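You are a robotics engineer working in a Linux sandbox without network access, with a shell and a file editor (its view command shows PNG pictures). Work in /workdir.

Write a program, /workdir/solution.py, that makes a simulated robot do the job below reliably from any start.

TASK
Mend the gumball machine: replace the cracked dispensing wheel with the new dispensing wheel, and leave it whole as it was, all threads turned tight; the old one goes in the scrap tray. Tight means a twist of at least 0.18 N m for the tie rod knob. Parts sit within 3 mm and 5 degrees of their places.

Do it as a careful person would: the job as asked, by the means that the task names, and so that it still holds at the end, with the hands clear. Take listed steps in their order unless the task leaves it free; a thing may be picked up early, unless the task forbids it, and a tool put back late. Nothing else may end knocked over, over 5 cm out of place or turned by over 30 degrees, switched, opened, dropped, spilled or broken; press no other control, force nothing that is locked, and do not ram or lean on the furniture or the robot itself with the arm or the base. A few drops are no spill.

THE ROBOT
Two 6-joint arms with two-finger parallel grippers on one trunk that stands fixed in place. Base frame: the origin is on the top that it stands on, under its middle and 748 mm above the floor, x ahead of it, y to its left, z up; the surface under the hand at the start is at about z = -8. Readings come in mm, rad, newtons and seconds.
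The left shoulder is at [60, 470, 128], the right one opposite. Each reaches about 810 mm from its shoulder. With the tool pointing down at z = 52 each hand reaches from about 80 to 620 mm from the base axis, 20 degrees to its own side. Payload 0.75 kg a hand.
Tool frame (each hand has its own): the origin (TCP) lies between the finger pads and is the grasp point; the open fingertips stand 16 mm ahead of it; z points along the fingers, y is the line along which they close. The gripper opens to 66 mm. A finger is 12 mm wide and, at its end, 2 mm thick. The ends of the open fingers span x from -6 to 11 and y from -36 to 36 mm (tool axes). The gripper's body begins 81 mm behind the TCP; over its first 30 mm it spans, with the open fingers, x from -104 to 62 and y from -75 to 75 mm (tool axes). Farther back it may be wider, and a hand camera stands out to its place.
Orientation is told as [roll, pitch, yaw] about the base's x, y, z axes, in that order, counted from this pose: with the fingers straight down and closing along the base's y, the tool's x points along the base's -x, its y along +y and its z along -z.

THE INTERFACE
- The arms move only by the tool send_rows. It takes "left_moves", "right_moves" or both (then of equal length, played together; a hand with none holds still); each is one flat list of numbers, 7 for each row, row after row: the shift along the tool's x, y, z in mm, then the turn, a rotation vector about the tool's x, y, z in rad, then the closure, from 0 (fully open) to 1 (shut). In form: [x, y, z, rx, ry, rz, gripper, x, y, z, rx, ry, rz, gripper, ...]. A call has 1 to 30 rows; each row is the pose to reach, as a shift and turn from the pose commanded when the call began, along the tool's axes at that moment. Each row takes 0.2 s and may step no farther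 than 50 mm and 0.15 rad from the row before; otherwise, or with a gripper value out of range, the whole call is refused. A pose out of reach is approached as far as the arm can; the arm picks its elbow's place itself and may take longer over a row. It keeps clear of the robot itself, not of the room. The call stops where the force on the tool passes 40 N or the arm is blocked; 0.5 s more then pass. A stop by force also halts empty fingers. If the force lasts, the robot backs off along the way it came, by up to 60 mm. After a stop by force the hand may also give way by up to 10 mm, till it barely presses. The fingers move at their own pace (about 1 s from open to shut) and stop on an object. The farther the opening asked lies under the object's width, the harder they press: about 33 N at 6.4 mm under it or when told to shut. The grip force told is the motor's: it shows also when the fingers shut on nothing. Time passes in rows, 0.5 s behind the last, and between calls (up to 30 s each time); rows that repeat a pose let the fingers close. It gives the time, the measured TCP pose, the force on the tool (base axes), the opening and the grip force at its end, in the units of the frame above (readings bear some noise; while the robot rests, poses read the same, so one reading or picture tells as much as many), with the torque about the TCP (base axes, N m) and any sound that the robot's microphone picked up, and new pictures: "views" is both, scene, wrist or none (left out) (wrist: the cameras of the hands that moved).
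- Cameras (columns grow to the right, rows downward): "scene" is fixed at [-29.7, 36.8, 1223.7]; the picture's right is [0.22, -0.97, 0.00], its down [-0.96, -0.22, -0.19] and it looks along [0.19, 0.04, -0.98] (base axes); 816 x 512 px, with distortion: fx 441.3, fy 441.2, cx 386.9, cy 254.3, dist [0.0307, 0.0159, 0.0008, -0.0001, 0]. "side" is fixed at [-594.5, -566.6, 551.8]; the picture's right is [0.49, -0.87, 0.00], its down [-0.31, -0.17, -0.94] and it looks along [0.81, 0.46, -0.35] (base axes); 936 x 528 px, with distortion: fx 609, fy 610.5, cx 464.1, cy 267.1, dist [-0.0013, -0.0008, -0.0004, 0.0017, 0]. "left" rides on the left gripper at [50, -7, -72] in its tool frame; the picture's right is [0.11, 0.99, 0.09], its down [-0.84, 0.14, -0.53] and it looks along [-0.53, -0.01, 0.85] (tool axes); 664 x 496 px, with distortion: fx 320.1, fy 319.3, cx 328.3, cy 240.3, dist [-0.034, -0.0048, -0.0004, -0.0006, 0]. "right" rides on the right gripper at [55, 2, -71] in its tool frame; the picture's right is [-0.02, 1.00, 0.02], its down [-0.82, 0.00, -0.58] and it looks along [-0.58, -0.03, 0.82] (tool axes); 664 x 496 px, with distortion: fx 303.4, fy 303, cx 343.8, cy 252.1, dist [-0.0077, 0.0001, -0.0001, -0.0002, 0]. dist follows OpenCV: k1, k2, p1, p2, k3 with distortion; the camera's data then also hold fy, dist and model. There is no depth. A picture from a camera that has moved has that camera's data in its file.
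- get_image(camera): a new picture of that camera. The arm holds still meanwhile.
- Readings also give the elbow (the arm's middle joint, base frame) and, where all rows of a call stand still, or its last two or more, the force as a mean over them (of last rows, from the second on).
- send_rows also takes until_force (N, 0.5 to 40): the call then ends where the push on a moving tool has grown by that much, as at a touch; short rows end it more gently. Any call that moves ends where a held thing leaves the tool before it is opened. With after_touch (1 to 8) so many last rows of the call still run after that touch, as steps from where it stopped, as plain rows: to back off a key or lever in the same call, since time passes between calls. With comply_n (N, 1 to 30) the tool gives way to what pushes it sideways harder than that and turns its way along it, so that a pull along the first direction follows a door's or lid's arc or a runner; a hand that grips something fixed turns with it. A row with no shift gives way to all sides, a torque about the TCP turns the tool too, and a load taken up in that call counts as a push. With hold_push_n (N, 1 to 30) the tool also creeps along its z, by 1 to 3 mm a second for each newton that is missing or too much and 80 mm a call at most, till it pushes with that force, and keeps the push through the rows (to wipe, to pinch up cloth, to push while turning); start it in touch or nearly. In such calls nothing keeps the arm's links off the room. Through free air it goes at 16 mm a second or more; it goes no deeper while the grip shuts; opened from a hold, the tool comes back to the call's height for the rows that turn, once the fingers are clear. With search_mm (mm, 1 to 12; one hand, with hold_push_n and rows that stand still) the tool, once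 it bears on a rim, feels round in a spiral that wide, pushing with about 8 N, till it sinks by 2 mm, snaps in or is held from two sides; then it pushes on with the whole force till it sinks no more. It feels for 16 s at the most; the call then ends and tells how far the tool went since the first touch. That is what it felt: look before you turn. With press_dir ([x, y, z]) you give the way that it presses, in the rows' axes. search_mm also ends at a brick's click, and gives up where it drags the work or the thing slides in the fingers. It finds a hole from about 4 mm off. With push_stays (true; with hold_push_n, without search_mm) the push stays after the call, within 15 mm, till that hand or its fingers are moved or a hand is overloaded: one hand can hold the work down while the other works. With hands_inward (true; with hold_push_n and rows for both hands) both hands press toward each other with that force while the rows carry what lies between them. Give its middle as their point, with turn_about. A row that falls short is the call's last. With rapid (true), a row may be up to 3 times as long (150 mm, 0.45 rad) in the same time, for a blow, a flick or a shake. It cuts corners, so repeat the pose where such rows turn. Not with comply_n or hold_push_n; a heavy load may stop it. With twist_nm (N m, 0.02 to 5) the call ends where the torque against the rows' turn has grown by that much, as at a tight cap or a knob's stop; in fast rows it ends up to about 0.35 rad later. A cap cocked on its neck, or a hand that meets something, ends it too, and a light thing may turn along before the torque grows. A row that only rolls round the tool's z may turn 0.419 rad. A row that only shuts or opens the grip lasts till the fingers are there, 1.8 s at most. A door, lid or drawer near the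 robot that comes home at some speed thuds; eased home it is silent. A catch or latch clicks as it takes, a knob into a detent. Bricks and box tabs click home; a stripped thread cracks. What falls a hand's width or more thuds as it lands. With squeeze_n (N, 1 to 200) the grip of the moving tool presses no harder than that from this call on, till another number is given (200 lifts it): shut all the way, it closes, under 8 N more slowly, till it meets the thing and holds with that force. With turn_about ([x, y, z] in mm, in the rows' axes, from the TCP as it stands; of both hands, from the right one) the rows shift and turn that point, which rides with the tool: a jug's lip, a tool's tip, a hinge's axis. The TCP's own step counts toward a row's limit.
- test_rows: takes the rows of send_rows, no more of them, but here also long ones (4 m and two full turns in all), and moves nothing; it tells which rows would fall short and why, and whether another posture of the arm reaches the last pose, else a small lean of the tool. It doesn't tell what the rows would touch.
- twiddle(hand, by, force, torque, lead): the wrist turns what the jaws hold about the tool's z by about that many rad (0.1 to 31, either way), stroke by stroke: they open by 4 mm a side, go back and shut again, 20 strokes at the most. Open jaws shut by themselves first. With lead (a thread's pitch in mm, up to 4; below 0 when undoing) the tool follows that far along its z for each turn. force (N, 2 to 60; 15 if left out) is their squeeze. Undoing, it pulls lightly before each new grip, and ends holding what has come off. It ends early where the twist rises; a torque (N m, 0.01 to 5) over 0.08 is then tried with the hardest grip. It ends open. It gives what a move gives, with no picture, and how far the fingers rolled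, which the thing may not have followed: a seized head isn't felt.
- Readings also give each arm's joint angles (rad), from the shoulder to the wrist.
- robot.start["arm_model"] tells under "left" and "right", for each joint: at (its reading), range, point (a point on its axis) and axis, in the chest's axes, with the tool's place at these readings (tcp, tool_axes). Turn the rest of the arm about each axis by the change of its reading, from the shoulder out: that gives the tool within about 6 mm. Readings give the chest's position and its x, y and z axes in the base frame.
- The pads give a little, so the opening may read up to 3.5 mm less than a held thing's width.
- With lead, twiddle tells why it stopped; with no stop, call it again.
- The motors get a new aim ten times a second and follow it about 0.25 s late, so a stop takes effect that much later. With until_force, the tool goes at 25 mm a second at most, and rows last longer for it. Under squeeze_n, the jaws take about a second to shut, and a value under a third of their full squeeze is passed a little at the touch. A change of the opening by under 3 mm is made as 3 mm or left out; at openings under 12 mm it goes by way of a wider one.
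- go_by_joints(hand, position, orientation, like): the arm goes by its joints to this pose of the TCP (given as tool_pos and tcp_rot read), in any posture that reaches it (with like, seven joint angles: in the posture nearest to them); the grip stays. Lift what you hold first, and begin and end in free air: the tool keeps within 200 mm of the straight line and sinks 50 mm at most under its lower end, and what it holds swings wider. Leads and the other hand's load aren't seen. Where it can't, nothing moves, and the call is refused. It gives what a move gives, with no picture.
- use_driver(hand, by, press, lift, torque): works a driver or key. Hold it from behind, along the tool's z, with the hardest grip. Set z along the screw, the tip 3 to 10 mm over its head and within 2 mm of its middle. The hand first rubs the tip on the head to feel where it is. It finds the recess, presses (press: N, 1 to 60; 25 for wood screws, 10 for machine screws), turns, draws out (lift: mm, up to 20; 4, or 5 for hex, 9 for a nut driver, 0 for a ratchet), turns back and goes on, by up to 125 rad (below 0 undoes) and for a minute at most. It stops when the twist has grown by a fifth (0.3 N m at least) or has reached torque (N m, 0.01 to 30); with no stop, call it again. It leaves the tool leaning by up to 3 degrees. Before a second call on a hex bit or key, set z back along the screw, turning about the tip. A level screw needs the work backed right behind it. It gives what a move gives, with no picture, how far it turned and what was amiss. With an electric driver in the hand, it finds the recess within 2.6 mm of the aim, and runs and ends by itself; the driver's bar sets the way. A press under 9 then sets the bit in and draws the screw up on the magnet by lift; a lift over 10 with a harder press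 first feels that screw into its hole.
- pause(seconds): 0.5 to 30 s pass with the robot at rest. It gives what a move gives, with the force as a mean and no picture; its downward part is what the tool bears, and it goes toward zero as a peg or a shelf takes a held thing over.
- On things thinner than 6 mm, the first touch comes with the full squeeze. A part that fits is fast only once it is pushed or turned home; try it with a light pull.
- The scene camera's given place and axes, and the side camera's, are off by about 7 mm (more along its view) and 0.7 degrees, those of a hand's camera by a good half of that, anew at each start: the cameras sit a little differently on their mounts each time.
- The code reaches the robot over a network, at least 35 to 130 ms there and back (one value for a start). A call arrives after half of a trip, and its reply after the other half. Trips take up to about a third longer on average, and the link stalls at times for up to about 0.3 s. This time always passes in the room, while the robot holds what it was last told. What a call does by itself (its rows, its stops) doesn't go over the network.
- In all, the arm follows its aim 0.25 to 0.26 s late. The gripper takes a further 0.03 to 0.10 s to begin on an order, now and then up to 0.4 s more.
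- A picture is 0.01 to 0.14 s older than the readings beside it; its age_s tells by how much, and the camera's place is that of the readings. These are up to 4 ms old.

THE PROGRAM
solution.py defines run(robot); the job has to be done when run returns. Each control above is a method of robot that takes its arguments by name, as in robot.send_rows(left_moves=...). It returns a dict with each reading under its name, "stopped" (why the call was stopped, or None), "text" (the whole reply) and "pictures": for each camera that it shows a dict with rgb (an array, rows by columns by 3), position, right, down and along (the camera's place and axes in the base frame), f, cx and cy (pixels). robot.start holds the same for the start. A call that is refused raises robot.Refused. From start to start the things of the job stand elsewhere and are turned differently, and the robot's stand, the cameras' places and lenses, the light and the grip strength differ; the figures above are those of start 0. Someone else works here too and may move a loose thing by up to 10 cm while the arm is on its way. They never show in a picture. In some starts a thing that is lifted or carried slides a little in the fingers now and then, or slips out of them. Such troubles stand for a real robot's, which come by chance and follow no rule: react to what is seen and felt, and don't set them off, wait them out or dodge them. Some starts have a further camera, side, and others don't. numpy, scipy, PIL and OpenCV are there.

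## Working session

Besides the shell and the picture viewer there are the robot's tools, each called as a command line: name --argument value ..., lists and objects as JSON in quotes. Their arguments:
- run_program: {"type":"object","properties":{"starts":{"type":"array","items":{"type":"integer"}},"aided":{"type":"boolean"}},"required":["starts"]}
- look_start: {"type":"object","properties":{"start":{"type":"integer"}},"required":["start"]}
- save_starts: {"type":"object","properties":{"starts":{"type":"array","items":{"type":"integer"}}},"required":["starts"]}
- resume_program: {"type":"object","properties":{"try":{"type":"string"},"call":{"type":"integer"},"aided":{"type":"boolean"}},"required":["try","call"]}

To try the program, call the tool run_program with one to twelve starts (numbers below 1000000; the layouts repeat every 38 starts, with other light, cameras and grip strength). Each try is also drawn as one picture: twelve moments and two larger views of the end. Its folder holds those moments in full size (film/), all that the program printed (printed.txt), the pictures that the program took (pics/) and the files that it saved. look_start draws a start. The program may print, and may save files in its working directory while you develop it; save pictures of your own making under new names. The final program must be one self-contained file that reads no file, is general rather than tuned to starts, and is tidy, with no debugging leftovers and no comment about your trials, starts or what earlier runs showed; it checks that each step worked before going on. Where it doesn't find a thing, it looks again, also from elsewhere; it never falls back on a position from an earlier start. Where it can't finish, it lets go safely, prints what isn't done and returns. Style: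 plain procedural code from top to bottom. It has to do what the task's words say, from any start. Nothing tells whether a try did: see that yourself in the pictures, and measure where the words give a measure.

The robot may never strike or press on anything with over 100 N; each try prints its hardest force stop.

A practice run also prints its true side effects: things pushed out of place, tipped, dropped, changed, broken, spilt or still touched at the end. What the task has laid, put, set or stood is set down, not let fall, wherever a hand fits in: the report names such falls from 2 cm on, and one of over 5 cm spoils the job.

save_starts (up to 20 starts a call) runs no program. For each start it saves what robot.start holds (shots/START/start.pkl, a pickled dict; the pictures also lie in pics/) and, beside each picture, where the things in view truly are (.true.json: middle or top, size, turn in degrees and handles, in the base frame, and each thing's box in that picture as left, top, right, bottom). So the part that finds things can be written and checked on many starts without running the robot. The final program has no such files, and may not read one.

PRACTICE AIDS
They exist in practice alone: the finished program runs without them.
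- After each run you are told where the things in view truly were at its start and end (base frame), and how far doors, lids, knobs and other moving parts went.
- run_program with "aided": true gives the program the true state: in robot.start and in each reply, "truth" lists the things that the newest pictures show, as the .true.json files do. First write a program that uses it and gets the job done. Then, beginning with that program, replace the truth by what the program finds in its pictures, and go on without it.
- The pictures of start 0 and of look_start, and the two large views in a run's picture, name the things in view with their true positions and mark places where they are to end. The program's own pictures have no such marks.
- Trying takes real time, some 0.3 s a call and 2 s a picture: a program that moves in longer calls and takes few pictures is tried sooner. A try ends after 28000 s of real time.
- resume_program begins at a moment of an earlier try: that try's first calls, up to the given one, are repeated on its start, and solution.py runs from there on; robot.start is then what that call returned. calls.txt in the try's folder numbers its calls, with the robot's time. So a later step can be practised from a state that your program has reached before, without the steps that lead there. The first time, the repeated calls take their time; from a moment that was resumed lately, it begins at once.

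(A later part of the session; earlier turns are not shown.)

```bash
cd /workdir && cat dev/e_find.py
```

```text
# ---------------------------------------------------------------- finding things

CELL = 4.0
GRID = np.stack(np.meshgrid(np.arange(-200, 640, CELL), np.arange(-600, 600, CELL)), -1)
# Per thing: the height and radius at which it shows from above, the turn after which it looks the same,
# and how freely a fit may change its pose.
LOOKS = {"whole machine": (50, 70, np.pi / 2, [40, 40, 15, 0.06, 0.06, 0.5, 0.05]),
         "machine": (50, 70, np.pi / 2, [20, 20, 1, 0, 0, 0.3]),
         "old wheel": (12, 42, 2 * np.pi / 3, [20, 20, 1.5, 0, 0, 0.5]),
         "new wheel": (12, 42, 2 * np.pi / 3, [20, 20, 1.5, 0, 0, 0.5]),
         "globe": (104, 36, 0.1, [20, 20, 1.5]),
         "lid": (12, 36, 0.1, [20, 20, 1.5]),
         "stand": (35, 32, np.pi / 2, [20, 20, 0.5, 0, 0, 0.5, 0.1, 0, 0.08]),
         "tray": (25, 70, np.pi, [20, 20, 0.5, 0, 0, 0.5, 0.08, 0.08, 0.1])}
# How far a hand's joint offsets and its camera's shift and turn are expected to be off.
ARM_SPREAD = [0.02, 0.01, 0.01, 0.04, 0.03, 0.05, 3.5, 3, 3.5, 0.004, 0.004, 0.004]


def plan_view(view, height):
    """The picture as seen from above on the grid at a height, black where it shows nothing."""
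    points = apply(np.linalg.inv(camera_pose(view)), np.dstack([GRID, np.full(GRID.shape[:2], height)]))
    return sample(cv2.blur(view["rgb"], (3, 3)), project(view, points), border=cv2.BORDER_CONSTANT)


def unlike_table(plan):
    """From 0 to 1, how much warmer than the blue table top each cell is, and which cells are bright enough to tell."""
    blue = plan[..., 2] - plan[..., 0]
    table = np.median(plan[blue >= np.percentile(blue[plan.sum(2) > 0], 80)], axis=0)
    warmer = (warmth(plan) - warmth(table))[..., 0] / max(-warmth(table)[0], 0.2)
    return np.clip(2 * warmer - 0.6, 0, 1), plan.max(2) > 0.5 * table.max()


def candidates(name, view):
    """The likeliest places for a thing: islands of its size that stand out from the table."""
    height, radius = np.array(LOOKS[name][:2]) * KNOWN[name][6]
    plan = plan_view(view, KNOWN[name][2] + height)
    marked = redness(plan)[..., 0] if tone_of(name) is redness else np.multiply(*unlike_table(plan))
    steps = np.arange(-25, 26) * CELL
    distance = np.hypot(*np.meshgrid(steps, steps))
    inner, outer = distance < radius, (distance > radius + 6) & (distance < radius + 28)
    score = cv2.filter2D(marked, -1, inner / inner.sum() - outer / outer.sum())
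    score[np.linalg.norm(GRID - shoulder(view["hand"])[:2], axis=2) > 660] = 0
    for twin in ("old wheel", "new wheel"):
        if name.endswith("wheel") and twin != name and twin in KNOWN:
            score[np.linalg.norm(GRID - KNOWN[twin][:2], axis=2) < 55] = 0
    for _ in range(4):
        place = GRID[np.unravel_index(score.argmax(), score.shape)]
        if score.max() > 0.03:
            yield place
        score[np.linalg.norm(GRID - place, axis=2) < 1.3 * radius] = 0


def recognize(name, view, places=None):
    """Try a thing at likely places in a picture, turned every way. Returns the best sight or None."""
    before, sights = KNOWN[name], []
    period, spread = LOOKS[name][2:]
    for place in places or list(candidates(name, view)):
        for extra in np.arange(0, period, 0.4):
            KNOWN[name] = np.r_[place, before[2], 0, 0, before[5] + wrap(extra, period), before[6:]]
            sight = locate(name, [view], spread, 20, 0.6, (12, 8, 5, 3))
            if sight and np.abs(sight["pose"][6:] / before[6:] - 1).max() < 0.25:
                sights.append(sight)
    best = max(sights, key=lambda sight: sight["agreement"] - 0.02 * abs(sight["pose"][5] - before[5]), default=None)
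    KNOWN[name] = best["pose"].copy() if best else before
    return best


def search(name, hands):
    """Sweep the table with the hands' cameras till a thing shows; an empty hand makes sure by an aimed look."""
    guess = KNOWN.pop(name)
    for radius, bearings in ((175, [1.3]), (100, [1.75, 0.85]), (290, [1.75, 1.3, 0.85, 0.4])):
        for hand in hands:
            for bearing in bearings:
                overlook(hand, -np.sign(shoulder(hand)[1]) * bearing, radius)
                KNOWN[name] = guess
                sight = recognize(name, shoot(hand))
                if sight and not held_by(hand):
                    toward, distance = polar(hand, KNOWN[name])
                    overlook(hand, toward, np.clip(distance - (260 if "machine" in name else 120), 100, 380))
                    sight = locate(name, [shoot(hand)], LOOKS[name][3], 20)
                if sight and sight["agreement"] > 0.72:
                    return sight
                del KNOWN[name]
    raise Stuck("the %s is nowhere to be seen" % name)


def search_table(name, hands, scale):
    yaw = KNOWN[name][5] if name in KNOWN else 0.0
    KNOWN[name] = np.array([0, 0, STATE["table"], 0, 0, yaw, scale, 1, 1])
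    return search(name, hands)


def look_at(hand, target, distance, twist=0.0, lean=0.0, spin=0.0):
    """Picture a target just above the fingertips, about as asked. Returns a list of that view, or an empty one."""
    for farther, flatter in ((1, 0), (1.15, 0), (1, 0.2), (0.87, 0), (1.3, 0), (1.3, 0.2), (1, -0.25), (1.5, 0)):
        axes = hand_axes(polar(hand, target)[0] + twist, lean + flatter, spin)
        pose = frame(target - axes @ apply(STATE["mount"][hand], farther * distance * np.array([0, -0.2, 0.98])), axes)
        if ease(hand, pose) > 0 and clearance(apply(pose, GRIPPER)) > 30:
            STATE["grip"][hand] = 0.0
            travel(hand, pose)
            return [shoot(hand)]
    return []


def fit_fingers(hand, prior):
    """Learn a camera's place from the dark fingers, taking the brighter of two backgrounds everywhere."""
    set_gap(hand, 66)
    first = shoot(hand)
    overlook(hand, -np.sign(shoulder(hand)[1]) * 1.3)
    view, fits = shoot(hand), []
    view["rgb"] = np.maximum(view["rgb"], first["rgb"])
    for depth in (0, -6, 6):
        KNOWN[hand] = depth * np.eye(12)[8]
        sight = fit([(view, "fingers")], {hand: prior}, 30, (30, 20, 10, 5, 3))[0]
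        fits.append((agreement(sight), sight, KNOWN[hand]))
    _, sight, KNOWN[hand] = max(fits, key=lambda entry: entry[0])
    return sight


def calibrate():
    """Find the machine, and use it and the fingers as patterns to learn the joints' and cameras' errors."""
    name = "whole machine"
    priors = {hand: (np.zeros(12), ARM_SPREAD) for hand in HANDS}
    priors[name] = (np.array([0, 0, 0, 0, 0, 0, 0.93, 1, 1]), [1000, 1000, 10, 0, 0, 10, 0.06])
    KNOWN[name], sights = priors[name][0].copy(), []

    def learn(sight):
        sights.append(sight)
        KNOWN[name][3:5] = 0
        for tolerance in (200, 3):
            adjust(sights, priors, tolerance)

    sights += [fit_fingers(hand, priors[hand]) for hand in HANDS]
    for hand in HANDS:
        learn(search(name, [hand]))
    for hand in HANDS:
        KNOWN["machine"], seen = KNOWN[name].copy(), 0
        stack_up(["old wheel", "globe", "lid", "rod"])
        middle = apply(scaled_pose(name), 125 * UP)
        for angles in ((0, 0.3, 0), (0.5, 0.35, 0.6), (0.6, 0.75, 0), (0, 0.85, 0), (-0.6, 0.6, 0), (-0.5, 0.35, -0.6)):
            for view in look_at(hand, middle, 260, *np.multiply(angles, [-1, 1, -1] if hand == "right" else 1)):
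                sight = locate(name, [view], [15, 15, 10, 0.03, 0.03, 0.05, 0.02], 28)
                if sight:
                    learn(sight)
                    seen += 1
        rest(hand)
        if seen < 2:
            raise Stuck("the %s hand cannot see the machine well enough" % hand)
    fit([(sight["view"], sight["name"]) for sight in sights], priors, 0, (4, 3))
    KNOWN["machine"], STATE["table"] = KNOWN[name].copy(), KNOWN[name][2]
    stack_up(STATE["stack"])


def sight_machine(hand):
    """Look at the machine from near by with the working hand, and learn how the resting one errs from afar."""
    rest(other(hand))
    watched = watch_machine(other(hand))
    before, covered = KNOWN["machine"].copy(), "globe" in STATE["stack"]
    for twist in (0, 0.3, -0.3):
        views = look_at(hand, apply(scaled_pose("machine"), 85 * UP), 190 + 70 * covered, twist, 0.3 + 0.3 * covered)
        if views and locate("machine", views, LOOKS["machine"][3], 20):
            error = (KNOWN["machine"] - before)[:2]
            if watched and np.linalg.norm(error) < 8:
                STATE["squint"][other(hand)] += error
            return carry_stack(before)
    raise Stuck("the machine cannot be made out")


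def watch_machine(hand, doubt=0.0):
    """Follow the machine with a resting hand's camera, unless it has shifted by less than the doubt."""
    before, view = KNOWN["machine"].copy(), shoot(hand)
    sight = locate("machine", [view], [20, 20, 0, 0, 0, 0.3], least=0.6) or recognize("machine", view)
    KNOWN["machine"][:2] += STATE["squint"][hand]
    if not sight or np.linalg.norm(KNOWN["machine"][:2] - before[:2]) < doubt:
        KNOWN["machine"] = before
    carry_stack(before)
    return sight


def carry_stack(before):
    """Move the beliefs about the stacked parts along with the one about the machine."""
    change = pose_of("machine") @ np.linalg.inv(unpack(before))
    for name in STATE["stack"]:
        KNOWN[name][:6] = pack(change @ unpack(KNOWN[name]))


def sight_tray(hand):
    """Look closely at the tray; if it has gone, search for it."""
    views = look_at(hand, KNOWN["tray"][:3] + 25 * UP, 260)
    if not (views and locate("tray", views, LOOKS["tray"][3], 28, 0.6)):
        search_table("tray", [hand], KNOWN["tray"][6])


def find_free_spot(hand, name):
    """A bare and roomy piece of table near the machine where the hand can set a part down."""
    radius = BULK[name][0][0] * KNOWN[name][6] + 35
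    spots = []
    for place in GRID[::5, ::5].reshape(-1, 2):
        spot = np.r_[place, STATE["table"]]
        room = clearance(spot[None] - 200 * UP) - radius if 270 < polar(hand, spot)[1] < 480 else 0
        if room > 0:
            spots.append((np.linalg.norm(spot - KNOWN["machine"][:3]) - 4 * min(room, 50), spot))
    bare, looked = np.zeros(GRID.shape[:2], bool), []
    for _, spot in sorted(spots, key=lambda entry: entry[0]):
        bearing = polar(hand, spot)[0]
        pose = grasp_pose(name, frame(spot), bearing)
        if min(ease(hand, pose), ease(hand, way_off(pose)[1])) < 12:
            continue
        if all(abs(bearing - done) > 0.15 for done in looked):
            overlook(hand, bearing, 260)
            warm, bright = unlike_table(plan_view(shoot(hand), STATE["table"]))
            bare |= bright & (warm < 0.5)
            looked.append(bearing)
        if bare[np.linalg.norm(GRID - spot[:2], axis=2) < radius].mean() > 0.985:
            return spot
    raise Stuck("there is no free spot for the %s" % name)
```

```bash
cd /workdir && cat dev/f_job.py; cat dev/z_debug.py
```

```text
# ---------------------------------------------------------------- handling the parts

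# Per part, in mm at scale 1: the ledge that the fingertips stay above, the width between them,
# and the tool's lean in rad. The rod is taken with the hand rolled over, so that the camera sees its tip.
GRASPS = {"old wheel": (12, 30, 0.3), "new wheel": (12, 30, 0.3), "globe": (103, 62, 0.45), "lid": (13, 37.5, 0.45),
          "rod": (-21, 30, 1.2)}
# Per part: its height in the machine (the rod's before it is screwed in), and how far above that it
# enters each opening on its way.
SEATS = {"old wheel": (93, [38, 13]), "new wheel": (93, [38, 13]), "globe": (108.5, [10]), "lid": (220.3, [8]),
         "rod": (277, [125.5, 11])}
# Where to try next when a part catches on a rim: along and across the hand's heading.
PECKS = [(0, 0), (0, 0), (-1, 0), (1, 0), (0, 1), (0, -1), (-2, 0), (2, 0), (1, 1), (-1, -1), (-1, 1), (1, -1),
         (0, 2), (0, -2)]
ANY_YAW = np.arange(36) * np.pi / 18


def seat_of(name):
    return apply(scaled_pose("machine"), SEATS[name][0] * UP)


def stack_up(names):
    STATE["stack"] = names
    for name in names:
        KNOWN[name] = np.r_[seat_of(name), KNOWN["machine"][3:]]


def grasp_pose(name, part, heading, steeper=0.0):
    ledge, _, lean = GRASPS[name]
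    axes = hand_axes(heading, lean - steeper, np.pi * (name == "rod"))
    return frame(apply(part, (ledge * KNOWN[name][6] + 11) * UP) - axes @ [4, 0, 10], axes)


def backed(pose, back, up):
    return shifted(pose, up * UP - back * level(heading_of(pose)))


def way_off(pose):
    """A near and a far pose by which the hand leaves a grasp: backward if it leans, else straight up."""
    back = np.clip(pose[:3, 2] @ level(heading_of(pose)) / 0.29, 0, 1)
    return backed(pose, 17 * back, 20 - 14 * back), backed(pose, 35 * back, 45 - 10 * back)


def seat_yaws(name):
    """The yaws at which a part sits in the machine as it did before; any will do for the rod."""
    count = {"new wheel": 3, "rod": 36}.get(name, 1)
    return KNOWN["machine"][5] + STATE["phase"] * (count == 3) + np.arange(count) * 2 * np.pi / count


def choose_approach(hand, name):
    """The heading and steepness at which a part is easiest to take and, if it goes in, to seat."""
    def merit(approach):
        heading, steeper = approach
        pose = grasp_pose(name, pose_of(name), heading, steeper)
        here = min(ease(hand, near) for near in (pose, way_off(pose)[1], shifted(pose, way_out(name) * UP)))
        if name in STATE["stack"] or name in ("rod", "old wheel") or here < -15:
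            return 10 * min(here + 15, 0) + here - 50 * steeper
        above = frame(seat_of(name) + 50 * UP)
        there = max(-30, *(ease(hand, grasp_pose(name, above, heading + yaw - KNOWN[name][5], steeper))
                           for yaw in seat_yaws(name)))
        return min(here, there) + 0.2 * max(here, there) - 50 * steeper

    headings = polar(hand, KNOWN[name])[0] + np.arange(-12, 13) * 0.15
    return max(itertools.product(headings, [0] if name == "rod" else [0, 0.25, 0.5]), key=merit)


def follow_lid(view):
    """Find the seated lid in a close view; the rod, if it is in, stands in its middle."""
    sight = locate("lid", [view], [5, 5, 1], 20, 0.45)
    if "rod" in STATE["stack"]:
        KNOWN["rod"][:2] = KNOWN["lid"][:2]
    return sight


def check_part(hand, name):
    """From just behind a free part, see whether it is there and refine its pose."""
    view = shoot(hand)
    if name != "rod":
        return recognize(name, view, [KNOWN[name][:2]])
    if name not in STATE["stack"]:
        return locate(name, [view], [4, 4, 3, 0.04, 0.04], 20, 0.35)
    return follow_lid(view) and locate(name, [view], [2, 2, 5], 20, 0.45)


def take(hand, name):
    """Grip a part, wherever it has got to."""
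    width = GRASPS[name][1] * KNOWN[name][6]
    for _ in range(6):
        approach, before = choose_approach(hand, name), KNOWN[name].copy()
        STATE["grip"][hand] = max(0.0, 1 - (width + 22) / 66)
        travel(hand, way_off(grasp_pose(name, pose_of(name), *approach))[1])
        if not check_part(hand, name):
            find_again(hand, name)
            continue
        change = np.abs(KNOWN[name] - before)
        if change[:2].max() > 12 or (change[5] > 0.25 and name not in STATE["stack"]):
            continue
        pose = grasp_pose(name, pose_of(name), *approach)
        settle(hand, way_off(pose)[0], 2.0)
        settle(hand, pose, 1.1, 5.0)
        STATE["width"] = set_gap(hand, 0)
        if abs(STATE["width"] - width) < 3:
            STATE["held"][name] = hand, np.linalg.inv(tool(hand))
            STATE["origin"] = KNOWN[name].copy(), way_out(name)
            return
        set_gap(hand, width + 22)
        move(hand, *way_off(pose), step=10)
    raise Stuck("the %s cannot be gripped" % name)


def find_again(hand, name):
    """Look for a part that is not where it was believed: on the machine, then on the table."""
    sight_machine(hand)
    if name in STATE["stack"]:
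        return
    if name == "rod":
        raise Stuck("the tie rod is out of its stand")
    search_table(name, [hand], KNOWN[name][6])


def foot_of(name):
    return apply(scaled_pose(name), -ROD_LENGTH * (name == "rod") * UP)


def way_out(name):
    """How far a part must rise to be clear of what it sits in."""
    if name in STATE["stack"]:
        return SEATS[name][1][0] * KNOWN[name][6] + 15
    return (stand_top() - foot_of(name))[2] + 15 if name == "rod" else 15


def lift(hand, name):
    clear = shifted(tool(hand), way_out(name) * UP)
    if name in STATE["stack"]:
        STATE["stack"].remove(name)
    if not any(move(hand, clear, step=7) for _ in range(2)):
        raise Stuck("the %s does not come free" % name)


def check_grip(name, view, tilt=0.06):
    """Measure how a part lies in the fingers."""
    return locate(name, [view], [6, 6, 5, tilt, tilt, 0.1 * name.endswith("wheel")], 20, 0.45, (12, 8, 5, 3, 3))


def stand_top():
    return apply(scaled_pose("stand"), 53.5 * UP)


def stand_seat():
    """Where the rod's top is when the rod stands in its stand."""
    return apply(scaled_pose("stand"), 9.5 * UP) + ROD_LENGTH * KNOWN["rod"][6] * UP


def carrying_pose(hand, name, place, yaw):
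    """The tool's pose that brings the held part upright to a place."""
    return frame(place, turn(yaw * UP)) @ np.linalg.inv(pose_of(name)) @ tool(hand)


def choose_yaw(hand, name, place, yaws, rise):
    """The greatest ease with which the held part can be lowered to a place, and the yaw for it."""
    return max((min(ease(hand, carrying_pose(hand, name, place + up * UP, yaw)) for up in (0, rise + 15)), yaw)
               for yaw in yaws)


def hover(hand, name, place, yaw, aside=0.0):
    """Hold the part a little above a place, if need be aside of it, and return the view from there."""
    pose = carrying_pose(hand, name, place + 17 * UP, yaw)
    travel(hand, backed(shifted(pose, aside * level(heading_of(pose) + np.pi / 2)), abs(aside) / 4, 0))
    return shoot(hand)


def gauge_rod(hand):
    """Measure where the held rod's tip is, against the plain top of its stand. The rod may have swung in the grip."""
    place = stand_top() + ROD_LENGTH * KNOWN["rod"][6] * UP
    hinge = STATE["held"]["rod"][1][1, :2]
    for aside, least in ((14, 0.9), (-14, 0.85), (14, 0.7), (-14, 0.55)):
        view = hover(hand, "rod", place, choose_yaw(hand, "rod", stand_seat(), ANY_YAW, 44)[1], aside)
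        before = KNOWN["rod"].copy()
        for swing in (0, 0.08, -0.08, 0.16, -0.16, 0.3, -0.3):
            KNOWN["rod"][3:5] += swing * hinge
            check_grip("rod", view)
            if locate("rod", [{**view, "detail": "shaft"}], [0, 0, 0, 0.1, 0.1], 14, least, (3, 3, 3)):
                return locate("stand", [view], [6, 6, 1, 0, 0, 0.02], 14, 0.45)
            KNOWN["rod"] = before.copy()
    raise Stuck("the tie rod's tip cannot be made out")


def put(hand, name, target, yaws, mouths=(), slack=2.5, follow=None):
    """Carry the held part over target(), feel it down till it bears, and let go once it is home.

    follow(view) brings the target up to date while the part hovers."""
    top, rod = max(mouths, default=0), name == "rod"
    for peck in PECKS:
        if rod:
            gauge_rod(hand)
        for _ in range(3):
            place = target()
            yaw = choose_yaw(hand, name, place, yaws, top)[1]
            view = hover(hand, name, place + top * UP, yaw, 14 * rod)
            check_grip(name, view, 0 if rod else 0.06)
            if follow:
                follow(view)
            if np.linalg.norm(target() - place) < 12:
                break
        pose = carrying_pose(hand, name, target(), yaw)
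        pose = shifted(pose, 1.8 * turn(heading_of(pose) * UP)[:, :2] @ peck)
        foot = apply(np.linalg.inv(tool(hand)), foot_of(name))
        settle(hand, shifted(pose, (top + 7) * UP), 0.8 if mouths else 3.0, 5.0, foot)
        if lower(hand, pose, mouths) < slack and (not rod or check_grip(name, {**shoot(hand), "detail": "seated rod"}, 0)):
            let_go_of(name)
            return withdraw(hand)
        move(hand, shifted(pose, (top + 12) * UP), step=7)
    raise Stuck("the %s does not go into its place" % name)


def withdraw(hand):
    """Open the fingers and leave a part, rising first so as not to brush it."""
    set_gap(hand, STATE["width"] + 22)
    move(hand, shifted(tool(hand), 18 * UP), way_off(tool(hand))[1], step=8)


def transfer(hand, name, deliver, *details):
    """Take a part and deliver it, anew if it slips out or does not end up right."""
    for _ in range(5):
        try:
            take(hand, name)
            lift(hand, name)
            if deliver(hand, name, *details):
                return
        except Slipped:
            print("The %s slipped out of the fingers." % name)
            recover(hand, name)
    raise Stuck("the %s does not stay where it belongs" % name)


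def recover(hand, name):
    """Back away from a part that slipped, and work out where it has come to lie."""
    withdraw(hand)
    place = np.r_[foot_of(name)[:2], STATE["table"]]
    if np.linalg.norm(place - KNOWN["machine"][:3]) < 30:
        STATE["stack"].append(name)
        place = seat_of(name)
    elif name == "rod":
        place = stand_seat()
    KNOWN[name][:5] = *place, 0, 0


def into_stand(hand, name):
    depth = 44 * KNOWN["stand"][6]
    put(hand, name, stand_seat, ANY_YAW, [depth], depth - 18)
    return check_part(hand, name)


def onto_table(hand, name, spot):
    put(hand, name, lambda: spot, ANY_YAW, slack=8)
    return check_part(hand, name)


def into_tray(hand, name):
    def follow(view):
        if not locate("tray", [view], LOOKS["tray"][3], 20):
            search_table("tray", [hand], KNOWN["tray"][6])

    put(hand, name, lambda: KNOWN["tray"][:3] + 4 * UP, ANY_YAW, [35], 8, follow)
    check_part(hand, name)
    sight_tray(hand)
    inside = np.abs(apply(np.linalg.inv(scaled_pose("tray")), KNOWN[name][:3]))
    return (inside < [45, 30, 12]).all()


def into_machine(hand, name):
    def follow(view):
        watch_machine(other(hand), 8)
        if name == "rod":
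            follow_lid(view)

    def target():
        below = KNOWN["globe"] if name == "lid" else KNOWN["lid"] if name == "rod" else KNOWN["machine"]
        return np.r_[below[:2], seat_of(name)[2]]

    mouths = [mouth * KNOWN[name][6] for mouth in SEATS[name][1]]
    if name != "rod" and choose_yaw(hand, name, target(), seat_yaws(name), mouths[0])[0] < -12:
        # Held as it is, the part cannot be seated; it is taken anew from a better place.
        onto_table(hand, name, find_free_spot(hand, name))
        return False
    put(hand, name, target, seat_yaws(name), mouths, 3.5, follow)
    STATE["stack"].append(name)
    if name == "rod":
        return True
    seen = locate(name, [shoot(hand)], [5, 5, 3, 0.05, 0.05, 0.2 * (name == "new wheel")], 20)
    off = KNOWN[name][:3] - target()
    turned = np.abs(wrap(KNOWN[name][5] - seat_yaws(name))).min()
    return seen and np.abs(off).max() < 4.5 and np.hypot(*KNOWN[name][3:5]) < 0.05 and turned < 0.06


# ---------------------------------------------------------------- the tie rod's thread

STROKE = 4.4
LEAD = 1.25 / (2 * np.pi)


def knob_pose(hand, out, spin):
    """The tool upright round the knob, which stands out by so many mm."""
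    place = KNOWN["lid"][:3] + (28 * KNOWN["lid"][6] + 20 + out) * UP
    return frame(place, hand_axes(polar(hand, place)[0], 0, spin))


def reach_knob(hand, out):
    sight_machine(hand)
    pose = knob_pose(hand, out, 0)
    STATE["grip"][hand] = 0.25
    travel(hand, backed(pose, 55, 12))
    settle(hand, pose, 2.0)


def grip_knob(hand, out, spin):
    """Roll the open hand to a spin, centre it on the machine's axis and shut it on the knob."""
    width = GRASPS["rod"][1] * KNOWN["rod"][6]
    for _ in range(4):
        roll(hand, spin - STATE["joints"][hand][5] - KNOWN[hand][5])
        if follow_lid(shoot(hand)):
            settle(hand, knob_pose(hand, out, spin), 1.3)
            relax(hand)
            if abs(set_gap(hand, 0) - width) < 3:
                return
            release_knob(hand)
        leave_knob(hand)
        reach_knob(hand, out)
    raise Stuck("the knob cannot be gripped")


def release_knob(hand):
    set_gap(hand, GRASPS["rod"][1] * KNOWN["rod"][6] + 16)


def leave_knob(hand):
    roll(hand, -STATE["joints"][hand][5])
    move(hand, backed(tool(hand), 55, 10), step=15)


def rod_is_free(hand):
    """Pull lightly on the knob and see whether the lid stays behind."""
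    def lid_below_tool():
        before = KNOWN["lid"].copy()
        seen = locate("lid", [shoot(hand)], [2, 2, 8], 20, 0.3)
        depth, KNOWN["lid"] = tool(hand)[2, 3] - KNOWN["lid"][2], before
        return depth if seen else np.nan

    pose, first = tool(hand), lid_below_tool()
    move(hand, shifted(pose, 8 * UP), step=3)
    gained = lid_below_tool() - first
    move(hand, pose, step=3)
    return gained > 3


def unscrew(hand):
    reach_knob(hand, 0)
    turned = 0.0
    for stroke in range(20):
        grip_knob(hand, min(turned * LEAD, 8), STROKE / 2)
        roll(hand, -STROKE, -1.5, twist_nm=0.25 if stroke else 1.0)
        turned += STROKE / 2 - STATE["joints"][hand][5]
        free = turned > 46 and rod_is_free(hand)
        release_knob(hand)
        if free:
            return leave_knob(hand)
    raise Stuck("the tie rod does not come out of its thread")


def tighten(hand):
    """Turn in small steps till the twist is well over what is asked. Returns the twist reached."""
    grip_knob(hand, 0, -1.2)
    twists = []
    for _ in range(20):
        twists.append(roll(hand, 0.06)[hand + "_torque"][2] - STATE["drag"])
        if len(twists) > 1 and min(twists[-2:]) > 0.32:
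            break
    release_knob(hand)
    return np.mean(sorted(twists)[-3:])


def screw_in(hand):
    reach_knob(hand, 8)
    drags = []
    for stroke in range(20):
        grip_knob(hand, max(8 - stroke * STROKE * LEAD, 0), -STROKE / 2)
        reply = roll(hand, STROKE, 1.5, 0.3 if stroke < 6 else 0.15, twist_nm=0.2)
        release_knob(hand)
        if not reply["stopped"]:
            drags.append(reply[hand + "_torque"][2])
        elif len(drags) > 3:
            STATE["drag"] = np.median(drags)
            if tighten(hand) > 0.22:
                break
    else:
        raise Stuck("the tie rod does not come tight")
    leave_knob(hand)
    stack_up(STATE["stack"])
    KNOWN["rod"][2] -= 4
    if check_part(hand, "rod") and KNOWN["rod"][2] - KNOWN["lid"][2] > 50 * KNOWN["rod"][6] + 3:
        raise Stuck("the knob is tight but does not bear on the lid")


# ---------------------------------------------------------------- the job

def mend(todo):
    """Do the job, striking each stage off todo when it is done."""
    calibrate()
    scale = KNOWN["machine"][6]
    search_table("tray", HANDS[::-1], 1.0)
    fitter = nearer_hand("tray")
    opener = other(fitter)
    search_table("new wheel", [fitter], scale)
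    search_table("stand", [opener], scale)

    unscrew(nearer_hand("machine"))
    sight_machine(opener)
    transfer(opener, "rod", into_stand)
    for name in ("lid", "globe"):
        transfer(opener, name, onto_table, find_free_spot(opener, name))
    todo.pop(0)

    sight_tray(fitter)
    sight_machine(fitter)
    if not recognize("old wheel", shoot(fitter), [KNOWN["old wheel"][:2]]):
        raise Stuck("the cracked wheel cannot be made out")
    STATE["phase"] = KNOWN["old wheel"][5] - KNOWN["machine"][5]
    transfer(fitter, "old wheel", into_tray)
    todo.pop(0)

    transfer(fitter, "new wheel", into_machine)
    todo.pop(0)

    sight_machine(opener)
    for name in ("globe", "lid", "rod"):
        transfer(opener, name, into_machine)
    todo.pop(0)

    screw_in(nearer_hand("machine"))
    todo.pop(0)


def put_back(hand):
    """Return a held part to where it was taken from."""
    for name in held_by(hand):
        origin, rise = STATE["origin"]
        put(hand, name, lambda: origin[:3], [origin[5]], [rise - 15], 8)


def let_go(hand):
    """Open shut fingers, having lowered what they hold till something bears it."""
    for name in held_by(hand):
        drop = foot_of(name)[2] - STATE["table"]
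        lower(hand, shifted(tool(hand), -drop * UP), np.arange(10, drop, 10))
        let_go_of(name)
    if STATE["grip"][hand] == 1:
        set_gap(hand, STATE["reading"][hand + "_finger_gap"] + 20)


def back_away(hand):
    if clearance(apply(tool(hand), GRIPPER)) < 5:
        leave_knob(hand)


def run(robot):
    KNOWN.clear()
    STATE.update(robot=robot, mount={}, held={}, stack=[], phase=0.0,
                 grip=dict.fromkeys(HANDS, 0.0), lead={hand: np.zeros(6) for hand in HANDS},
                 squint={hand: np.zeros(2) for hand in HANDS})
    load_arms(robot.start)
    todo = ["opening the machine", "scrapping the cracked wheel", "fitting the new wheel", "closing the machine",
            "tightening the knob"]
    try:
        mend(todo)
        print("The machine is mended.")
    except (Stuck, robot.Refused) as trouble:
        print("Stopped: %s. Not done: %s." % (trouble, ", ".join(todo)))
    for hand in HANDS:
        for step in (put_back, let_go, back_away, rest):
            with contextlib.suppress(Stuck, Slipped, robot.Refused):
                step(hand)


# ================================================================ DEBUG (dev builds only)
import pickle as _pickle, traceback as _tb, copy as _copy, time as _time
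np.set_printoptions(precision=2, suppress=True, linewidth=220)
_D = {"depth": 0, "n": 0, "truth": {}, "calls": 0, "quiet": 0}
_TRUE = {"old wheel": "cracked dispensing wheel", "new wheel": "new dispensing wheel", "globe": "machine globe", "lid": "machine lid", "rod": "tie rod knob", "tray": "scrap tray"}
_MID = {"old wheel": 16.4, "new wheel": 16.4, "globe": 60.5, "lid": 14, "rod": -77, "tray": 17}


def _log(*a):
    with open("log.txt", "a") as f:
        print("%6.1f #%d" % (STATE.get("reading", {}).get("clock", 0), _D["calls"]), "  " * _D["depth"], *a, file=f)


def _short(x):
    if isinstance(x, dict):
        return "sight(%.2f n%d)" % (x.get("agreement", -1), x["count"]) if "pairs" in x else "v%s" % x.get("id") if "rgb" in x else "{}"
    if isinstance(x, np.ndarray) and x.shape == (4, 4):
        return "P%s h%.2f l%.2f" % (x[:3, 3].round(1), heading_of(x), np.arccos(np.clip(-x[2, 2], -1, 1)))
    if isinstance(x, (list, tuple)) and len(x) and isinstance(x[0], dict):
        return ",".join(map(_short, x))
    if isinstance(x, float):
        return "%.2f" % x
    return "" if callable(x) or isinstance(x, (list, tuple)) or (isinstance(x, np.ndarray) and x.size > 9) else str(x)


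def _versus(name):
    if name not in KNOWN:
        return ""
    p = np.r_[pack(pose_of(name)), KNOWN[name][6:]]; p[3:6] = np.degrees(p[3:6])
    t = _D["truth"].get(_TRUE.get(name))
    out = "[%.1f %.1f %.1f | %.1f %.1f %.1f | %.3f %.2f %.2f]" % tuple(p)
    if t:
        out += " ERR %s yaw %s tilt %s" % ((apply(scaled_pose(name), _MID[name] * UP) - t["centre"]).round(1), t["yaw"], t.get("tilt"))
    return out


def _wrap(fname, enter=True, thing=None, quiet=False):
    inner = globals()[fname]

    def outer(*a, **k):
        head = "%s(%s)" % (fname, " ".join(map(_short, a)))
        mute = _D["quiet"]
        if enter and not mute:
            _log(head)
        _D["depth"] += enter; _D["quiet"] += quiet
        try:
            r = inner(*a, **k)
        finally:
            _D["depth"] -= enter; _D["quiet"] -= quiet
        if not mute and (not enter or r is not None):
            _log(fname if enter else head, "->", _short(r), _versus(a[thing]) if thing is not None else _versus("machine") if fname == "watch_machine" else "")
        return r
    globals()[fname] = outer


for _f in "calibrate search sight_machine sight_tray gauge_rod find_free_spot take find_again lift put transfer recover into_stand onto_table into_tray into_machine unscrew screw_in tighten rod_is_free lower grip_knob travel settle".split():
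    if _f in globals():
        _wrap(_f)
_wrap("watch_machine", False, None, True); _wrap("locate", False, 0); _wrap("recognize", False, 0, True)


def _snapshot():
    return _copy.deepcopy({"KNOWN": KNOWN, "STATE": {k: ({a: b for a, b in v.items() if a != "pictures"} if k == "reading" else v) for k, v in STATE.items() if k != "robot"}})


class _Robot:
    def __init__(self, robot):
        self.robot, self.start, self.Refused = robot, robot.start, robot.Refused

    def get_image(self, camera):
        r = self.robot.get_image(camera=camera); _D["calls"] += 1; _D["n"] += 1
        _D["truth"] = {t["name"]: t for t in r.get("truth", [])}
        p = dict(r["pictures"][camera]); p["rgb"] = cv2.imencode(".jpg", np.ascontiguousarray(p["rgb"]), [1, 97, cv2.IMWRITE_JPEG_SAMPLING_FACTOR, cv2.IMWRITE_JPEG_SAMPLING_FACTOR_444])[1]
        with open("views.pkl", "ab") as f:
            _pickle.dump({"id": _D["calls"], "hand": camera, "pic": p, "truth": _D["truth"], **_snapshot()}, f)
        return r

    def send_rows(self, **k):
        r = self.robot.send_rows(**k); _D["calls"] += 1
        h = "left" if "left_moves" in k else "right"; note(r)
        extra = [l[:200] for l in r["text"].split("\n") if not l.startswith(("left_", "right_", "clock", "chest", "truth", "stops so far")) and "joints allow" not in l]
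        _log(". %s n%d %s F%s T%s gap %.1f gf %.0f" % (h[0], len(k[h + "_moves"]) // 7, _short(tool(h)), r[h + "_ft_force"], r[h + "_torque"], r[h + "_finger_gap"], r[h + "_grasp_force"]), "!! %s" % extra if extra else "")
        return r


_shoot = shoot


def shoot(hand):
    v = _shoot(hand); v["id"] = _D["calls"]
    return v


_calibrate = calibrate


def calibrate():
    _calibrate()
    for h in HANDS:
        _log("CAL", h, KNOWN[h] * np.r_[[1e3] * 6, 1, 1, 1, [1e3] * 3])
    _log("CAL machine", _versus("machine"), "lid", _versus("lid"))


_run = run


def run(robot):
    try:
        _run(_Robot(robot))
    except Exception:
        _log(_tb.format_exc()); print("CRASH", _tb.format_exc()[-400:])
    _log("END cpu %.0f" % _time.process_time())
```

```bash
cd /workdir && cat lg.sh sl.sh st.py; ./lg.sh 024_start8 170 | tail -n 150 | head -n 110
```

```text
#!/bin/bash
# lg.sh RUNFOLDERGLOB : short log
grep -v "^ *[0-9.]* #[0-9]* *\. " /workdir/runs/$1/log.txt | grep -v "travel(\|settle(\|watch_machine\|grip_knob\|whole machine" | cut -c1-${2:-200}
#!/bin/bash
# sl.sh RUN from to : full log between call numbers
awk -v a=$2 -v b=$3 '{n=substr($2,2)+0; if(n>=a&&n<=b) {$1=""; print}}' /workdir/runs/$1/log.txt | sed 's/  */ /g; s/, /,/g' | cut -c1-${4:-170}
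import sys,re,glob
# stat.py RUNNO : one compact block per start
for d in sorted(glob.glob('/workdir/runs/%03d_*'%int(sys.argv[1])),key=lambda d:int(d.split('start')[1])):
    L=open(d+'/log.txt').read().split('\n'); out=[]; fmax=0; low=1
    for l in L:
        m=re.search(r'F\[(.*?)\]',l)
        if m: fmax=max(fmax,sum(float(x)**2 for x in m[1].split(','))**.5)
        m=re.search(r'(into_\w+|onto_table|take|recover|search|find_again)\((?:left|right)? ?([a-z ]+)',l)
        if m: out.append({'into_stand':'S','onto_table':'T','into_tray':'Y','into_machine':'M','take':' '+m[2][:3]+':','recover':'SLIP','search':'?'+m[2][0],'find_again':'AGAIN'}[m[1]])
        m=re.search(r'lower -> (\S+)',l)
        if m: out.append('(%.0f)'%float(m[1]))
        m=re.search(r'tighten -> (\S+)',l)
        if m: out.append(' tight'+m[1])
        m=re.search(r'rod_is_free -> (\S+)',l)
        if m: out.append(' free' if m[1]=='True' else ' notfree')
        m=re.search(r'(locate|recognize)\(([a-z ]+) v(\d+).*-> (None|sight\((\S+))',l)
        if m and (m[4]=='None' or float(m[5])<.68): out.append('<%s#%s %s>'%(m[2][:3],m[3],m[5] or 'x'))
        if '!!' in l and not l.rstrip().endswith(" N']") and 'twist' not in l and 'left the tool' not in l and 'torque' not in l: out.append('!!'+l.split('!!')[1][:50])
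        if 'Traceback' in l: out.append('CRASH')
    print(d.split('start')[1],'t'+L[-2].split()[0],'F%.0f'%fmax,''.join(out))
 227.5 #154        gauge_rod(left)
 231.8 #156          locate(rod v156  20 0.45 ) -> sight(0.96 n158) [183.6 286.9 195.1 | -1.3 -0.3 -29.5 | 0.886 1.00 1.00] ERR [-9.   1.4 -1.1] yaw 124.0 tilt 2
 231.8 #156          locate(rod v156  14 0.90 ) -> sight(1.00 n49) [183.6 286.9 195.1 | -2.0 0.5 -29.5 | 0.886 1.00 1.00] ERR [-10.    0.6  -1.1] yaw 124.0 tilt 2
 231.8 #156          locate(stand v156  14 0.45) -> sight(0.97 n64) [168.6 293.8 -10.3 | 0.0 0.0 5.8 | 0.887 1.00 1.00]
 231.8 #156        gauge_rod -> sight(0.97 n64) 
 233.7 #158        locate(rod v158  20 0.45 ) -> sight(1.00 n156) [178.8 284.8 189.5 | -0.1 -0.4 -40.4 | 0.886 1.00 1.00] ERR [-10.7   0.6  -1.7] yaw 113.0 tilt 1
 237.1 #161        lower(left P[178.2 300.5 128.8] h-2.52 l1.18 )
 246.9 #171        lower -> -1.21 
 246.9 #172        locate(rod v172  20 0.45 ) -> sight(0.90 n98) [166.8 293.7 133.6 | -0.4 0.5 -40.0 | 0.886 1.00 1.00] ERR [-11.8   0.2  -2.7] yaw 114.0 tilt 0
 250.6 #175      locate(rod v175  20 0.35) -> sight(0.88 n166) [171.1 294.1 133.2 | 0.0 1.4 -40.0 | 0.886 1.00 1.00] ERR [-11.5   1.2  -3. ] yaw 114.0 tilt 2
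 250.6 #175    into_stand -> sight(0.88 n166) 
 250.6 #175  find_free_spot(left lid)
 257.6 #177  find_free_spot -> [300.   140.   -10.67] 
 257.6 #177  transfer(left lid  [300.   140.   -10.67])
 257.6 #177    take(left lid)
 261.4 #179      recognize(lid v179 ) -> sight(1.00 n57) [186.7 -22.0 184.6 | 0.0 0.0 -5.6 | 0.886 1.00 1.00] ERR [-7.3  2.  -1. ] yaw -96.0 tilt 0
 269.1 #186    lift(left lid)
 270.5 #187    onto_table(left lid [300.   140.   -10.67])
 270.5 #187      put(left lid  )
 274.3 #189        locate(lid v189  20 0.45 ) -> sight(1.00 n94) [300.2 138.0 10.2 | -0.5 0.7 9.7 | 0.886 1.00 1.00] ERR [-9.7  3.1 -1.4] yaw -81.0 tilt 1
 275.7 #190        lower(left P[299.4 141.   20.6] h-1.04 l0.46 )
 279.7 #194        lower -> -1.21 
 283.0 #197      recognize(lid v197 ) -> sight(1.00 n78) [305.2 141.8 -12.0 | 0.0 0.0 10.1 | 0.886 1.00 1.00] ERR [-8.8  1.8 -2.6] yaw -80.0 tilt 0
 283.0 #197    onto_table -> sight(1.00 n78) 
 283.0 #197  find_free_spot(left globe)
 290.0 #201  find_free_spot -> [ 80.   160.   -10.67] 
 290.0 #201  transfer(left globe  [ 80.   160.   -10.67])
 290.0 #201    take(left globe)
 293.4 #203      recognize(globe v203 ) -> sight(0.97 n121) [187.3 -21.8 86.7 | 0.0 0.0 -5.6 | 0.886 1.00 1.00] ERR [-7.7  1.2  0.3] yaw -96.0 tilt 0
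 302.6 #211    lift(left globe)
 304.0 #212    onto_table(left globe [ 80.   160.   -10.67])
 304.0 #212      put(left globe  )
 307.6 #214        locate(globe v214  20 0.45 ) -> sight(0.93 n159) [81.4 158.6 9.5 | -0.8 -0.3 -20.8 | 0.886 1.00 1.00] ERR [-7.9  1.3  1.1] yaw -111.0 tilt 1
 309.1 #215        lower(left P[ 79.9 159.7 102.7] h-1.56 l0.45 )
 311.8 #218        lower -> 1.74 
 315.1 #221      recognize(globe v221 ) -> sight(0.89 n126) [80.4 158.8 -9.0 | 0.0 0.0 -20.1 | 0.886 1.00 1.00] ERR [-7.6  0.8  0.6] yaw -110.0 tilt 0
 315.1 #221    onto_table -> sight(0.89 n126) 
 315.1 #221  sight_tray(right)
 318.0 #223    locate(tray v223  28 0.60) -> sight(0.88 n130) [234.2 -292.1 -10.7 | 0.0 0.0 -80.2 | 0.959 1.01 0.96] ERR [-1.8  1.9 -4. ] yaw -81.0 tilt 0
 318.0 #223  sight_machine(right)
 324.1 #227    locate(machine v227  20) -> sight(0.89 n217) [187.6 -22.7 -10.3 | 0.0 0.0 -5.3 | 0.886 1.00 1.00]
 324.1 #228  recognize(old wheel v228 ) -> sight(0.85 n131) [187.3 -23.4 72.9 | 0.0 0.0 24.5 | 0.886 1.00 1.00] ERR [-7.7 -0.4  0.4] yaw -96.0 tilt 0
 324.1 #228  transfer(right old wheel )
 324.1 #228    take(right old wheel)
 326.6 #230      recognize(old wheel v230 ) -> sight(0.96 n184) [187.5 -23.3 73.1 | 0.0 0.0 24.5 | 0.886 1.00 1.00] ERR [-7.5 -0.3  0.6] yaw -96.0 tilt 0
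 334.5 #237    lift(right old wheel)
 336.6 #238    into_tray(right old wheel)
 336.6 #238      put(right old wheel    8 )
 340.1 #240        locate(old wheel v240  20 0.45 ) -> sight(0.86 n229) [235.1 -290.8 48.0 | 1.3 0.3 0.3 | 0.886 1.00 1.00] ERR [-4.8  0.8  0.6] yaw -120.0 tilt 1
 340.1 #240        locate(tray v240  20) -> sight(0.95 n129) [234.4 -291.0 -10.7 | 0.0 0.0 -80.0 | 0.970 1.02 0.96] ERR [-1.6  3.  -3.8] yaw -81.0 tilt 0
 342.6 #242        lower(right P[ 235.2 -290.    26.3] h0.86 l0.30 )
 348.6 #248        lower -> 0.69 
 352.1 #251      recognize(old wheel v251 ) -> sight(0.97 n171) [233.7 -289.1 -5.6 | 0.0 0.0 0.9 | 0.886 1.00 1.00] ERR [-4.3  0.9 -0.1] yaw -120.0 tilt 0
 352.1 #251      sight_tray(right)
 354.6 #253        locate(tray v253  28 0.60) -> sight(0.86 n134) [235.3 -292.6 -10.7 | 0.0 0.0 -80.1 | 0.959 1.00 0.96] ERR [-0.7  1.4 -3.9] yaw -81.0 tilt 0
 354.6 #253    into_tray -> True 
 354.6 #253  transfer(right new wheel )
 354.6 #253    take(right new wheel)
 359.7 #255      recognize(new wheel v255 ) -> sight(0.99 n247) [36.3 -275.1 -9.0 | 0.0 0.0 -37.9 | 0.886 1.00 1.00] ERR [-3.7 -2.1  1.5] yaw -39.0 tilt 0
 366.0 #260    lift(right new wheel)
 367.3 #261    into_machine(right new wheel)
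 367.3 #261      put(right new wheel  [0.43 2.52 4.62]  3.50 )
 371.2 #263        locate(new wheel v263  20 0.45 ) -> sight(0.79 n238) [189.0 -24.8 119.7 | -0.4 0.1 -95.8 | 0.886 1.00 1.00] ERR [-6.9  0.3  1.2] yaw -96.0 tilt 1
 375.5 #268        lower(right P[190.9 -20.  103.7] h0.68 l0.05 )
 385.9 #278        lower -> 0.73 
 389.3 #281      locate(new wheel v281  20) -> sight(0.95 n239) [187.9 -23.0 73.2 | 0.3 0.0 -95.5 | 0.886 1.00 1.00] ERR [-7.1  0.9  0.7] yaw -96.0 tilt 0
 389.3 #281    into_machine -> True 
 389.3 #281  sight_machine(left)
 396.1 #285    locate(machine v285  20) -> sight(0.87 n182) [187.1 -21.1 -10.4 | 0.0 0.0 -6.3 | 0.886 1.00 1.00]
 396.1 #285  transfer(left globe )
 396.1 #285    take(left globe)
 399.1 #287      recognize(globe v287 ) -> sight(0.86 n119) [80.7 159.3 -8.7 | 0.0 0.0 -20.1 | 0.886 1.00 1.00] ERR [-7.3  1.3  0.9] yaw -110.0 tilt 0
 405.8 #292    lift(left globe)
 407.0 #293    into_machine(left globe)
 407.0 #293      put(left globe  [-0.11]  3.50 )
 410.3 #295        locate(globe v295  20 0.45 ) -> sight(0.91 n162) [190.7 -21.5 117.6 | -0.2 0.1 -5.9 | 0.886 1.00 1.00] ERR [-7.3  1.7  1.2] yaw -97.0 tilt 0
 414.8 #300        lower(left P[186.9 -20.3 200.9] h-1.26 l0.45 )
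 419.8 #305        lower -> 0.79 
 423.1 #308      locate(globe v308  20) -> sight(0.96 n122) [187.2 -20.4 87.2 | 0.2 0.2 -6.5 | 0.886 1.00 1.00] ERR [-7.7  1.4  0.8] yaw -98.0 tilt 0
 423.1 #308    into_machine -> True 
 423.1 #308  transfer(left lid )
 423.1 #308    take(left lid)
 427.4 #310      recognize(lid v310 ) -> sight(1.00 n84) [305.3 142.4 -12.2 | 0.0 0.0 10.1 | 0.886 1.00 1.00] ERR [-8.7  2.4 -2.8] yaw -80.0 tilt 0
 432.0 #313    lift(left lid)
 433.2 #314    into_machine(left lid)
 433.2 #314      put(left lid  [-0.11]  3.50 )
 436.9 #316        locate(lid v316  20 0.45 ) -> sight(0.93 n98) [187.0 -18.4 215.5 | -0.2 -1.3 -6.3 | 0.886 1.00 1.00] ERR [-7.3  1.6 -1.1] yaw -96.0 tilt 1
 439.8 #319        lower(left P[186.9 -19.7 218.7] h-1.37 l0.45 )
 443.8 #323        lower -> -0.59 
 447.0 #326      locate(lid v326  20) -> sight(0.98 n55) [188.1 -19.1 184.9 | -0.5 -0.3 -6.7 | 0.886 1.00 1.00] ERR [-7.   1.  -0.7] yaw -96.0 tilt 0
 447.0 #326    into_machine -> True 
 447.0 #326  transfer(left rod )
 447.0 #326    take(left rod)
 456.0 #329      locate(rod v329  20 0.35) -> sight(0.90 n174) [171.6 294.3 134.0 | 0.1 1.4 -40.0 | 0.886 1.00 1.00] ERR [-11.1   1.5  -2.2] yaw 114.0 tilt 2
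 462.2 #334    lift(left rod)
 464.5 #335    into_machine(left rod)
 464.5 #335      put(left rod    3.50 )
 464.5 #335        gauge_rod(left)
 465.9 #337          locate(rod v337  20 0.45 ) -> sight(0.99 n157) [180.2 286.2 192.8 | -0.6 -0.1 -40.0 | 0.886 1.00 1.00] ERR [-10.7   0.5  -2.5] yaw 113.0 tilt 1
 465.9 #337          locate(rod v337  14 0.90 ) -> sight(1.00 n48) [180.2 286.2 192.8 | -0.9 0.3 -40.0 | 0.886 1.00 1.00] ERR [-11.1   0.2  -2.5] yaw 113.0 tilt 1
 465.9 #337          locate(stand v337  14 0.45) -> sight(0.98 n66) [168.2 294.2 -10.0 | 0.0 0.0 5.6 | 0.887 1.00 1.00]
 465.9 #337        gauge_rod -> sight(0.98 n66) 
 470.6 #339        locate(rod v339  20 0.45 ) -> sight(0.91 n156) [202.9 -15.6 359.1 | 0.6 -0.2 3.6 | 0.886 1.00 1.00] ERR [-6.8  0.2 -1.1] yaw 157.0 tilt 1
 470.6 #340        locate(lid v339  20 0.45) -> sight(1.00 n40) [187.6 -18.9 185.4 | -0.5 -0.3 -6.7 | 0.886 1.00 1.00] ERR [-7.5  1.2 -0.2] yaw -96.0 tilt 0
 477.2 #346        lower(left P[187.9  -7.3 228.6] h-1.59 l1.16 )
 494.1 #359        lower -> 3.93 
 498.1 #360        gauge_rod(left)
 502.5 #362          locate(rod v362  20 0.45 ) -> sight(0.96 n156) [179.7 285.1 194.0 | -1.9 -0.6 -49.1 | 0.886 1.00 1.00] ERR [-9.6  0.8 -1.1] yaw 104.0 tilt 3
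 502.5 #362          locate(rod v362  14 0.90 ) -> sight(1.00 n44) [179.7 285.1 194.0 | -2.6 0.6 -49.1 | 0.886 1.00 1.00] ERR [-11.    0.   -1.1] yaw 104.0 tilt 3
 502.5 #362          locate(stand v362  14 0.45) -> sight(0.98 n65) [168.1 293.9 -9.8 | 0.0 0.0 5.7 | 0.887 1.00 1.00]
```

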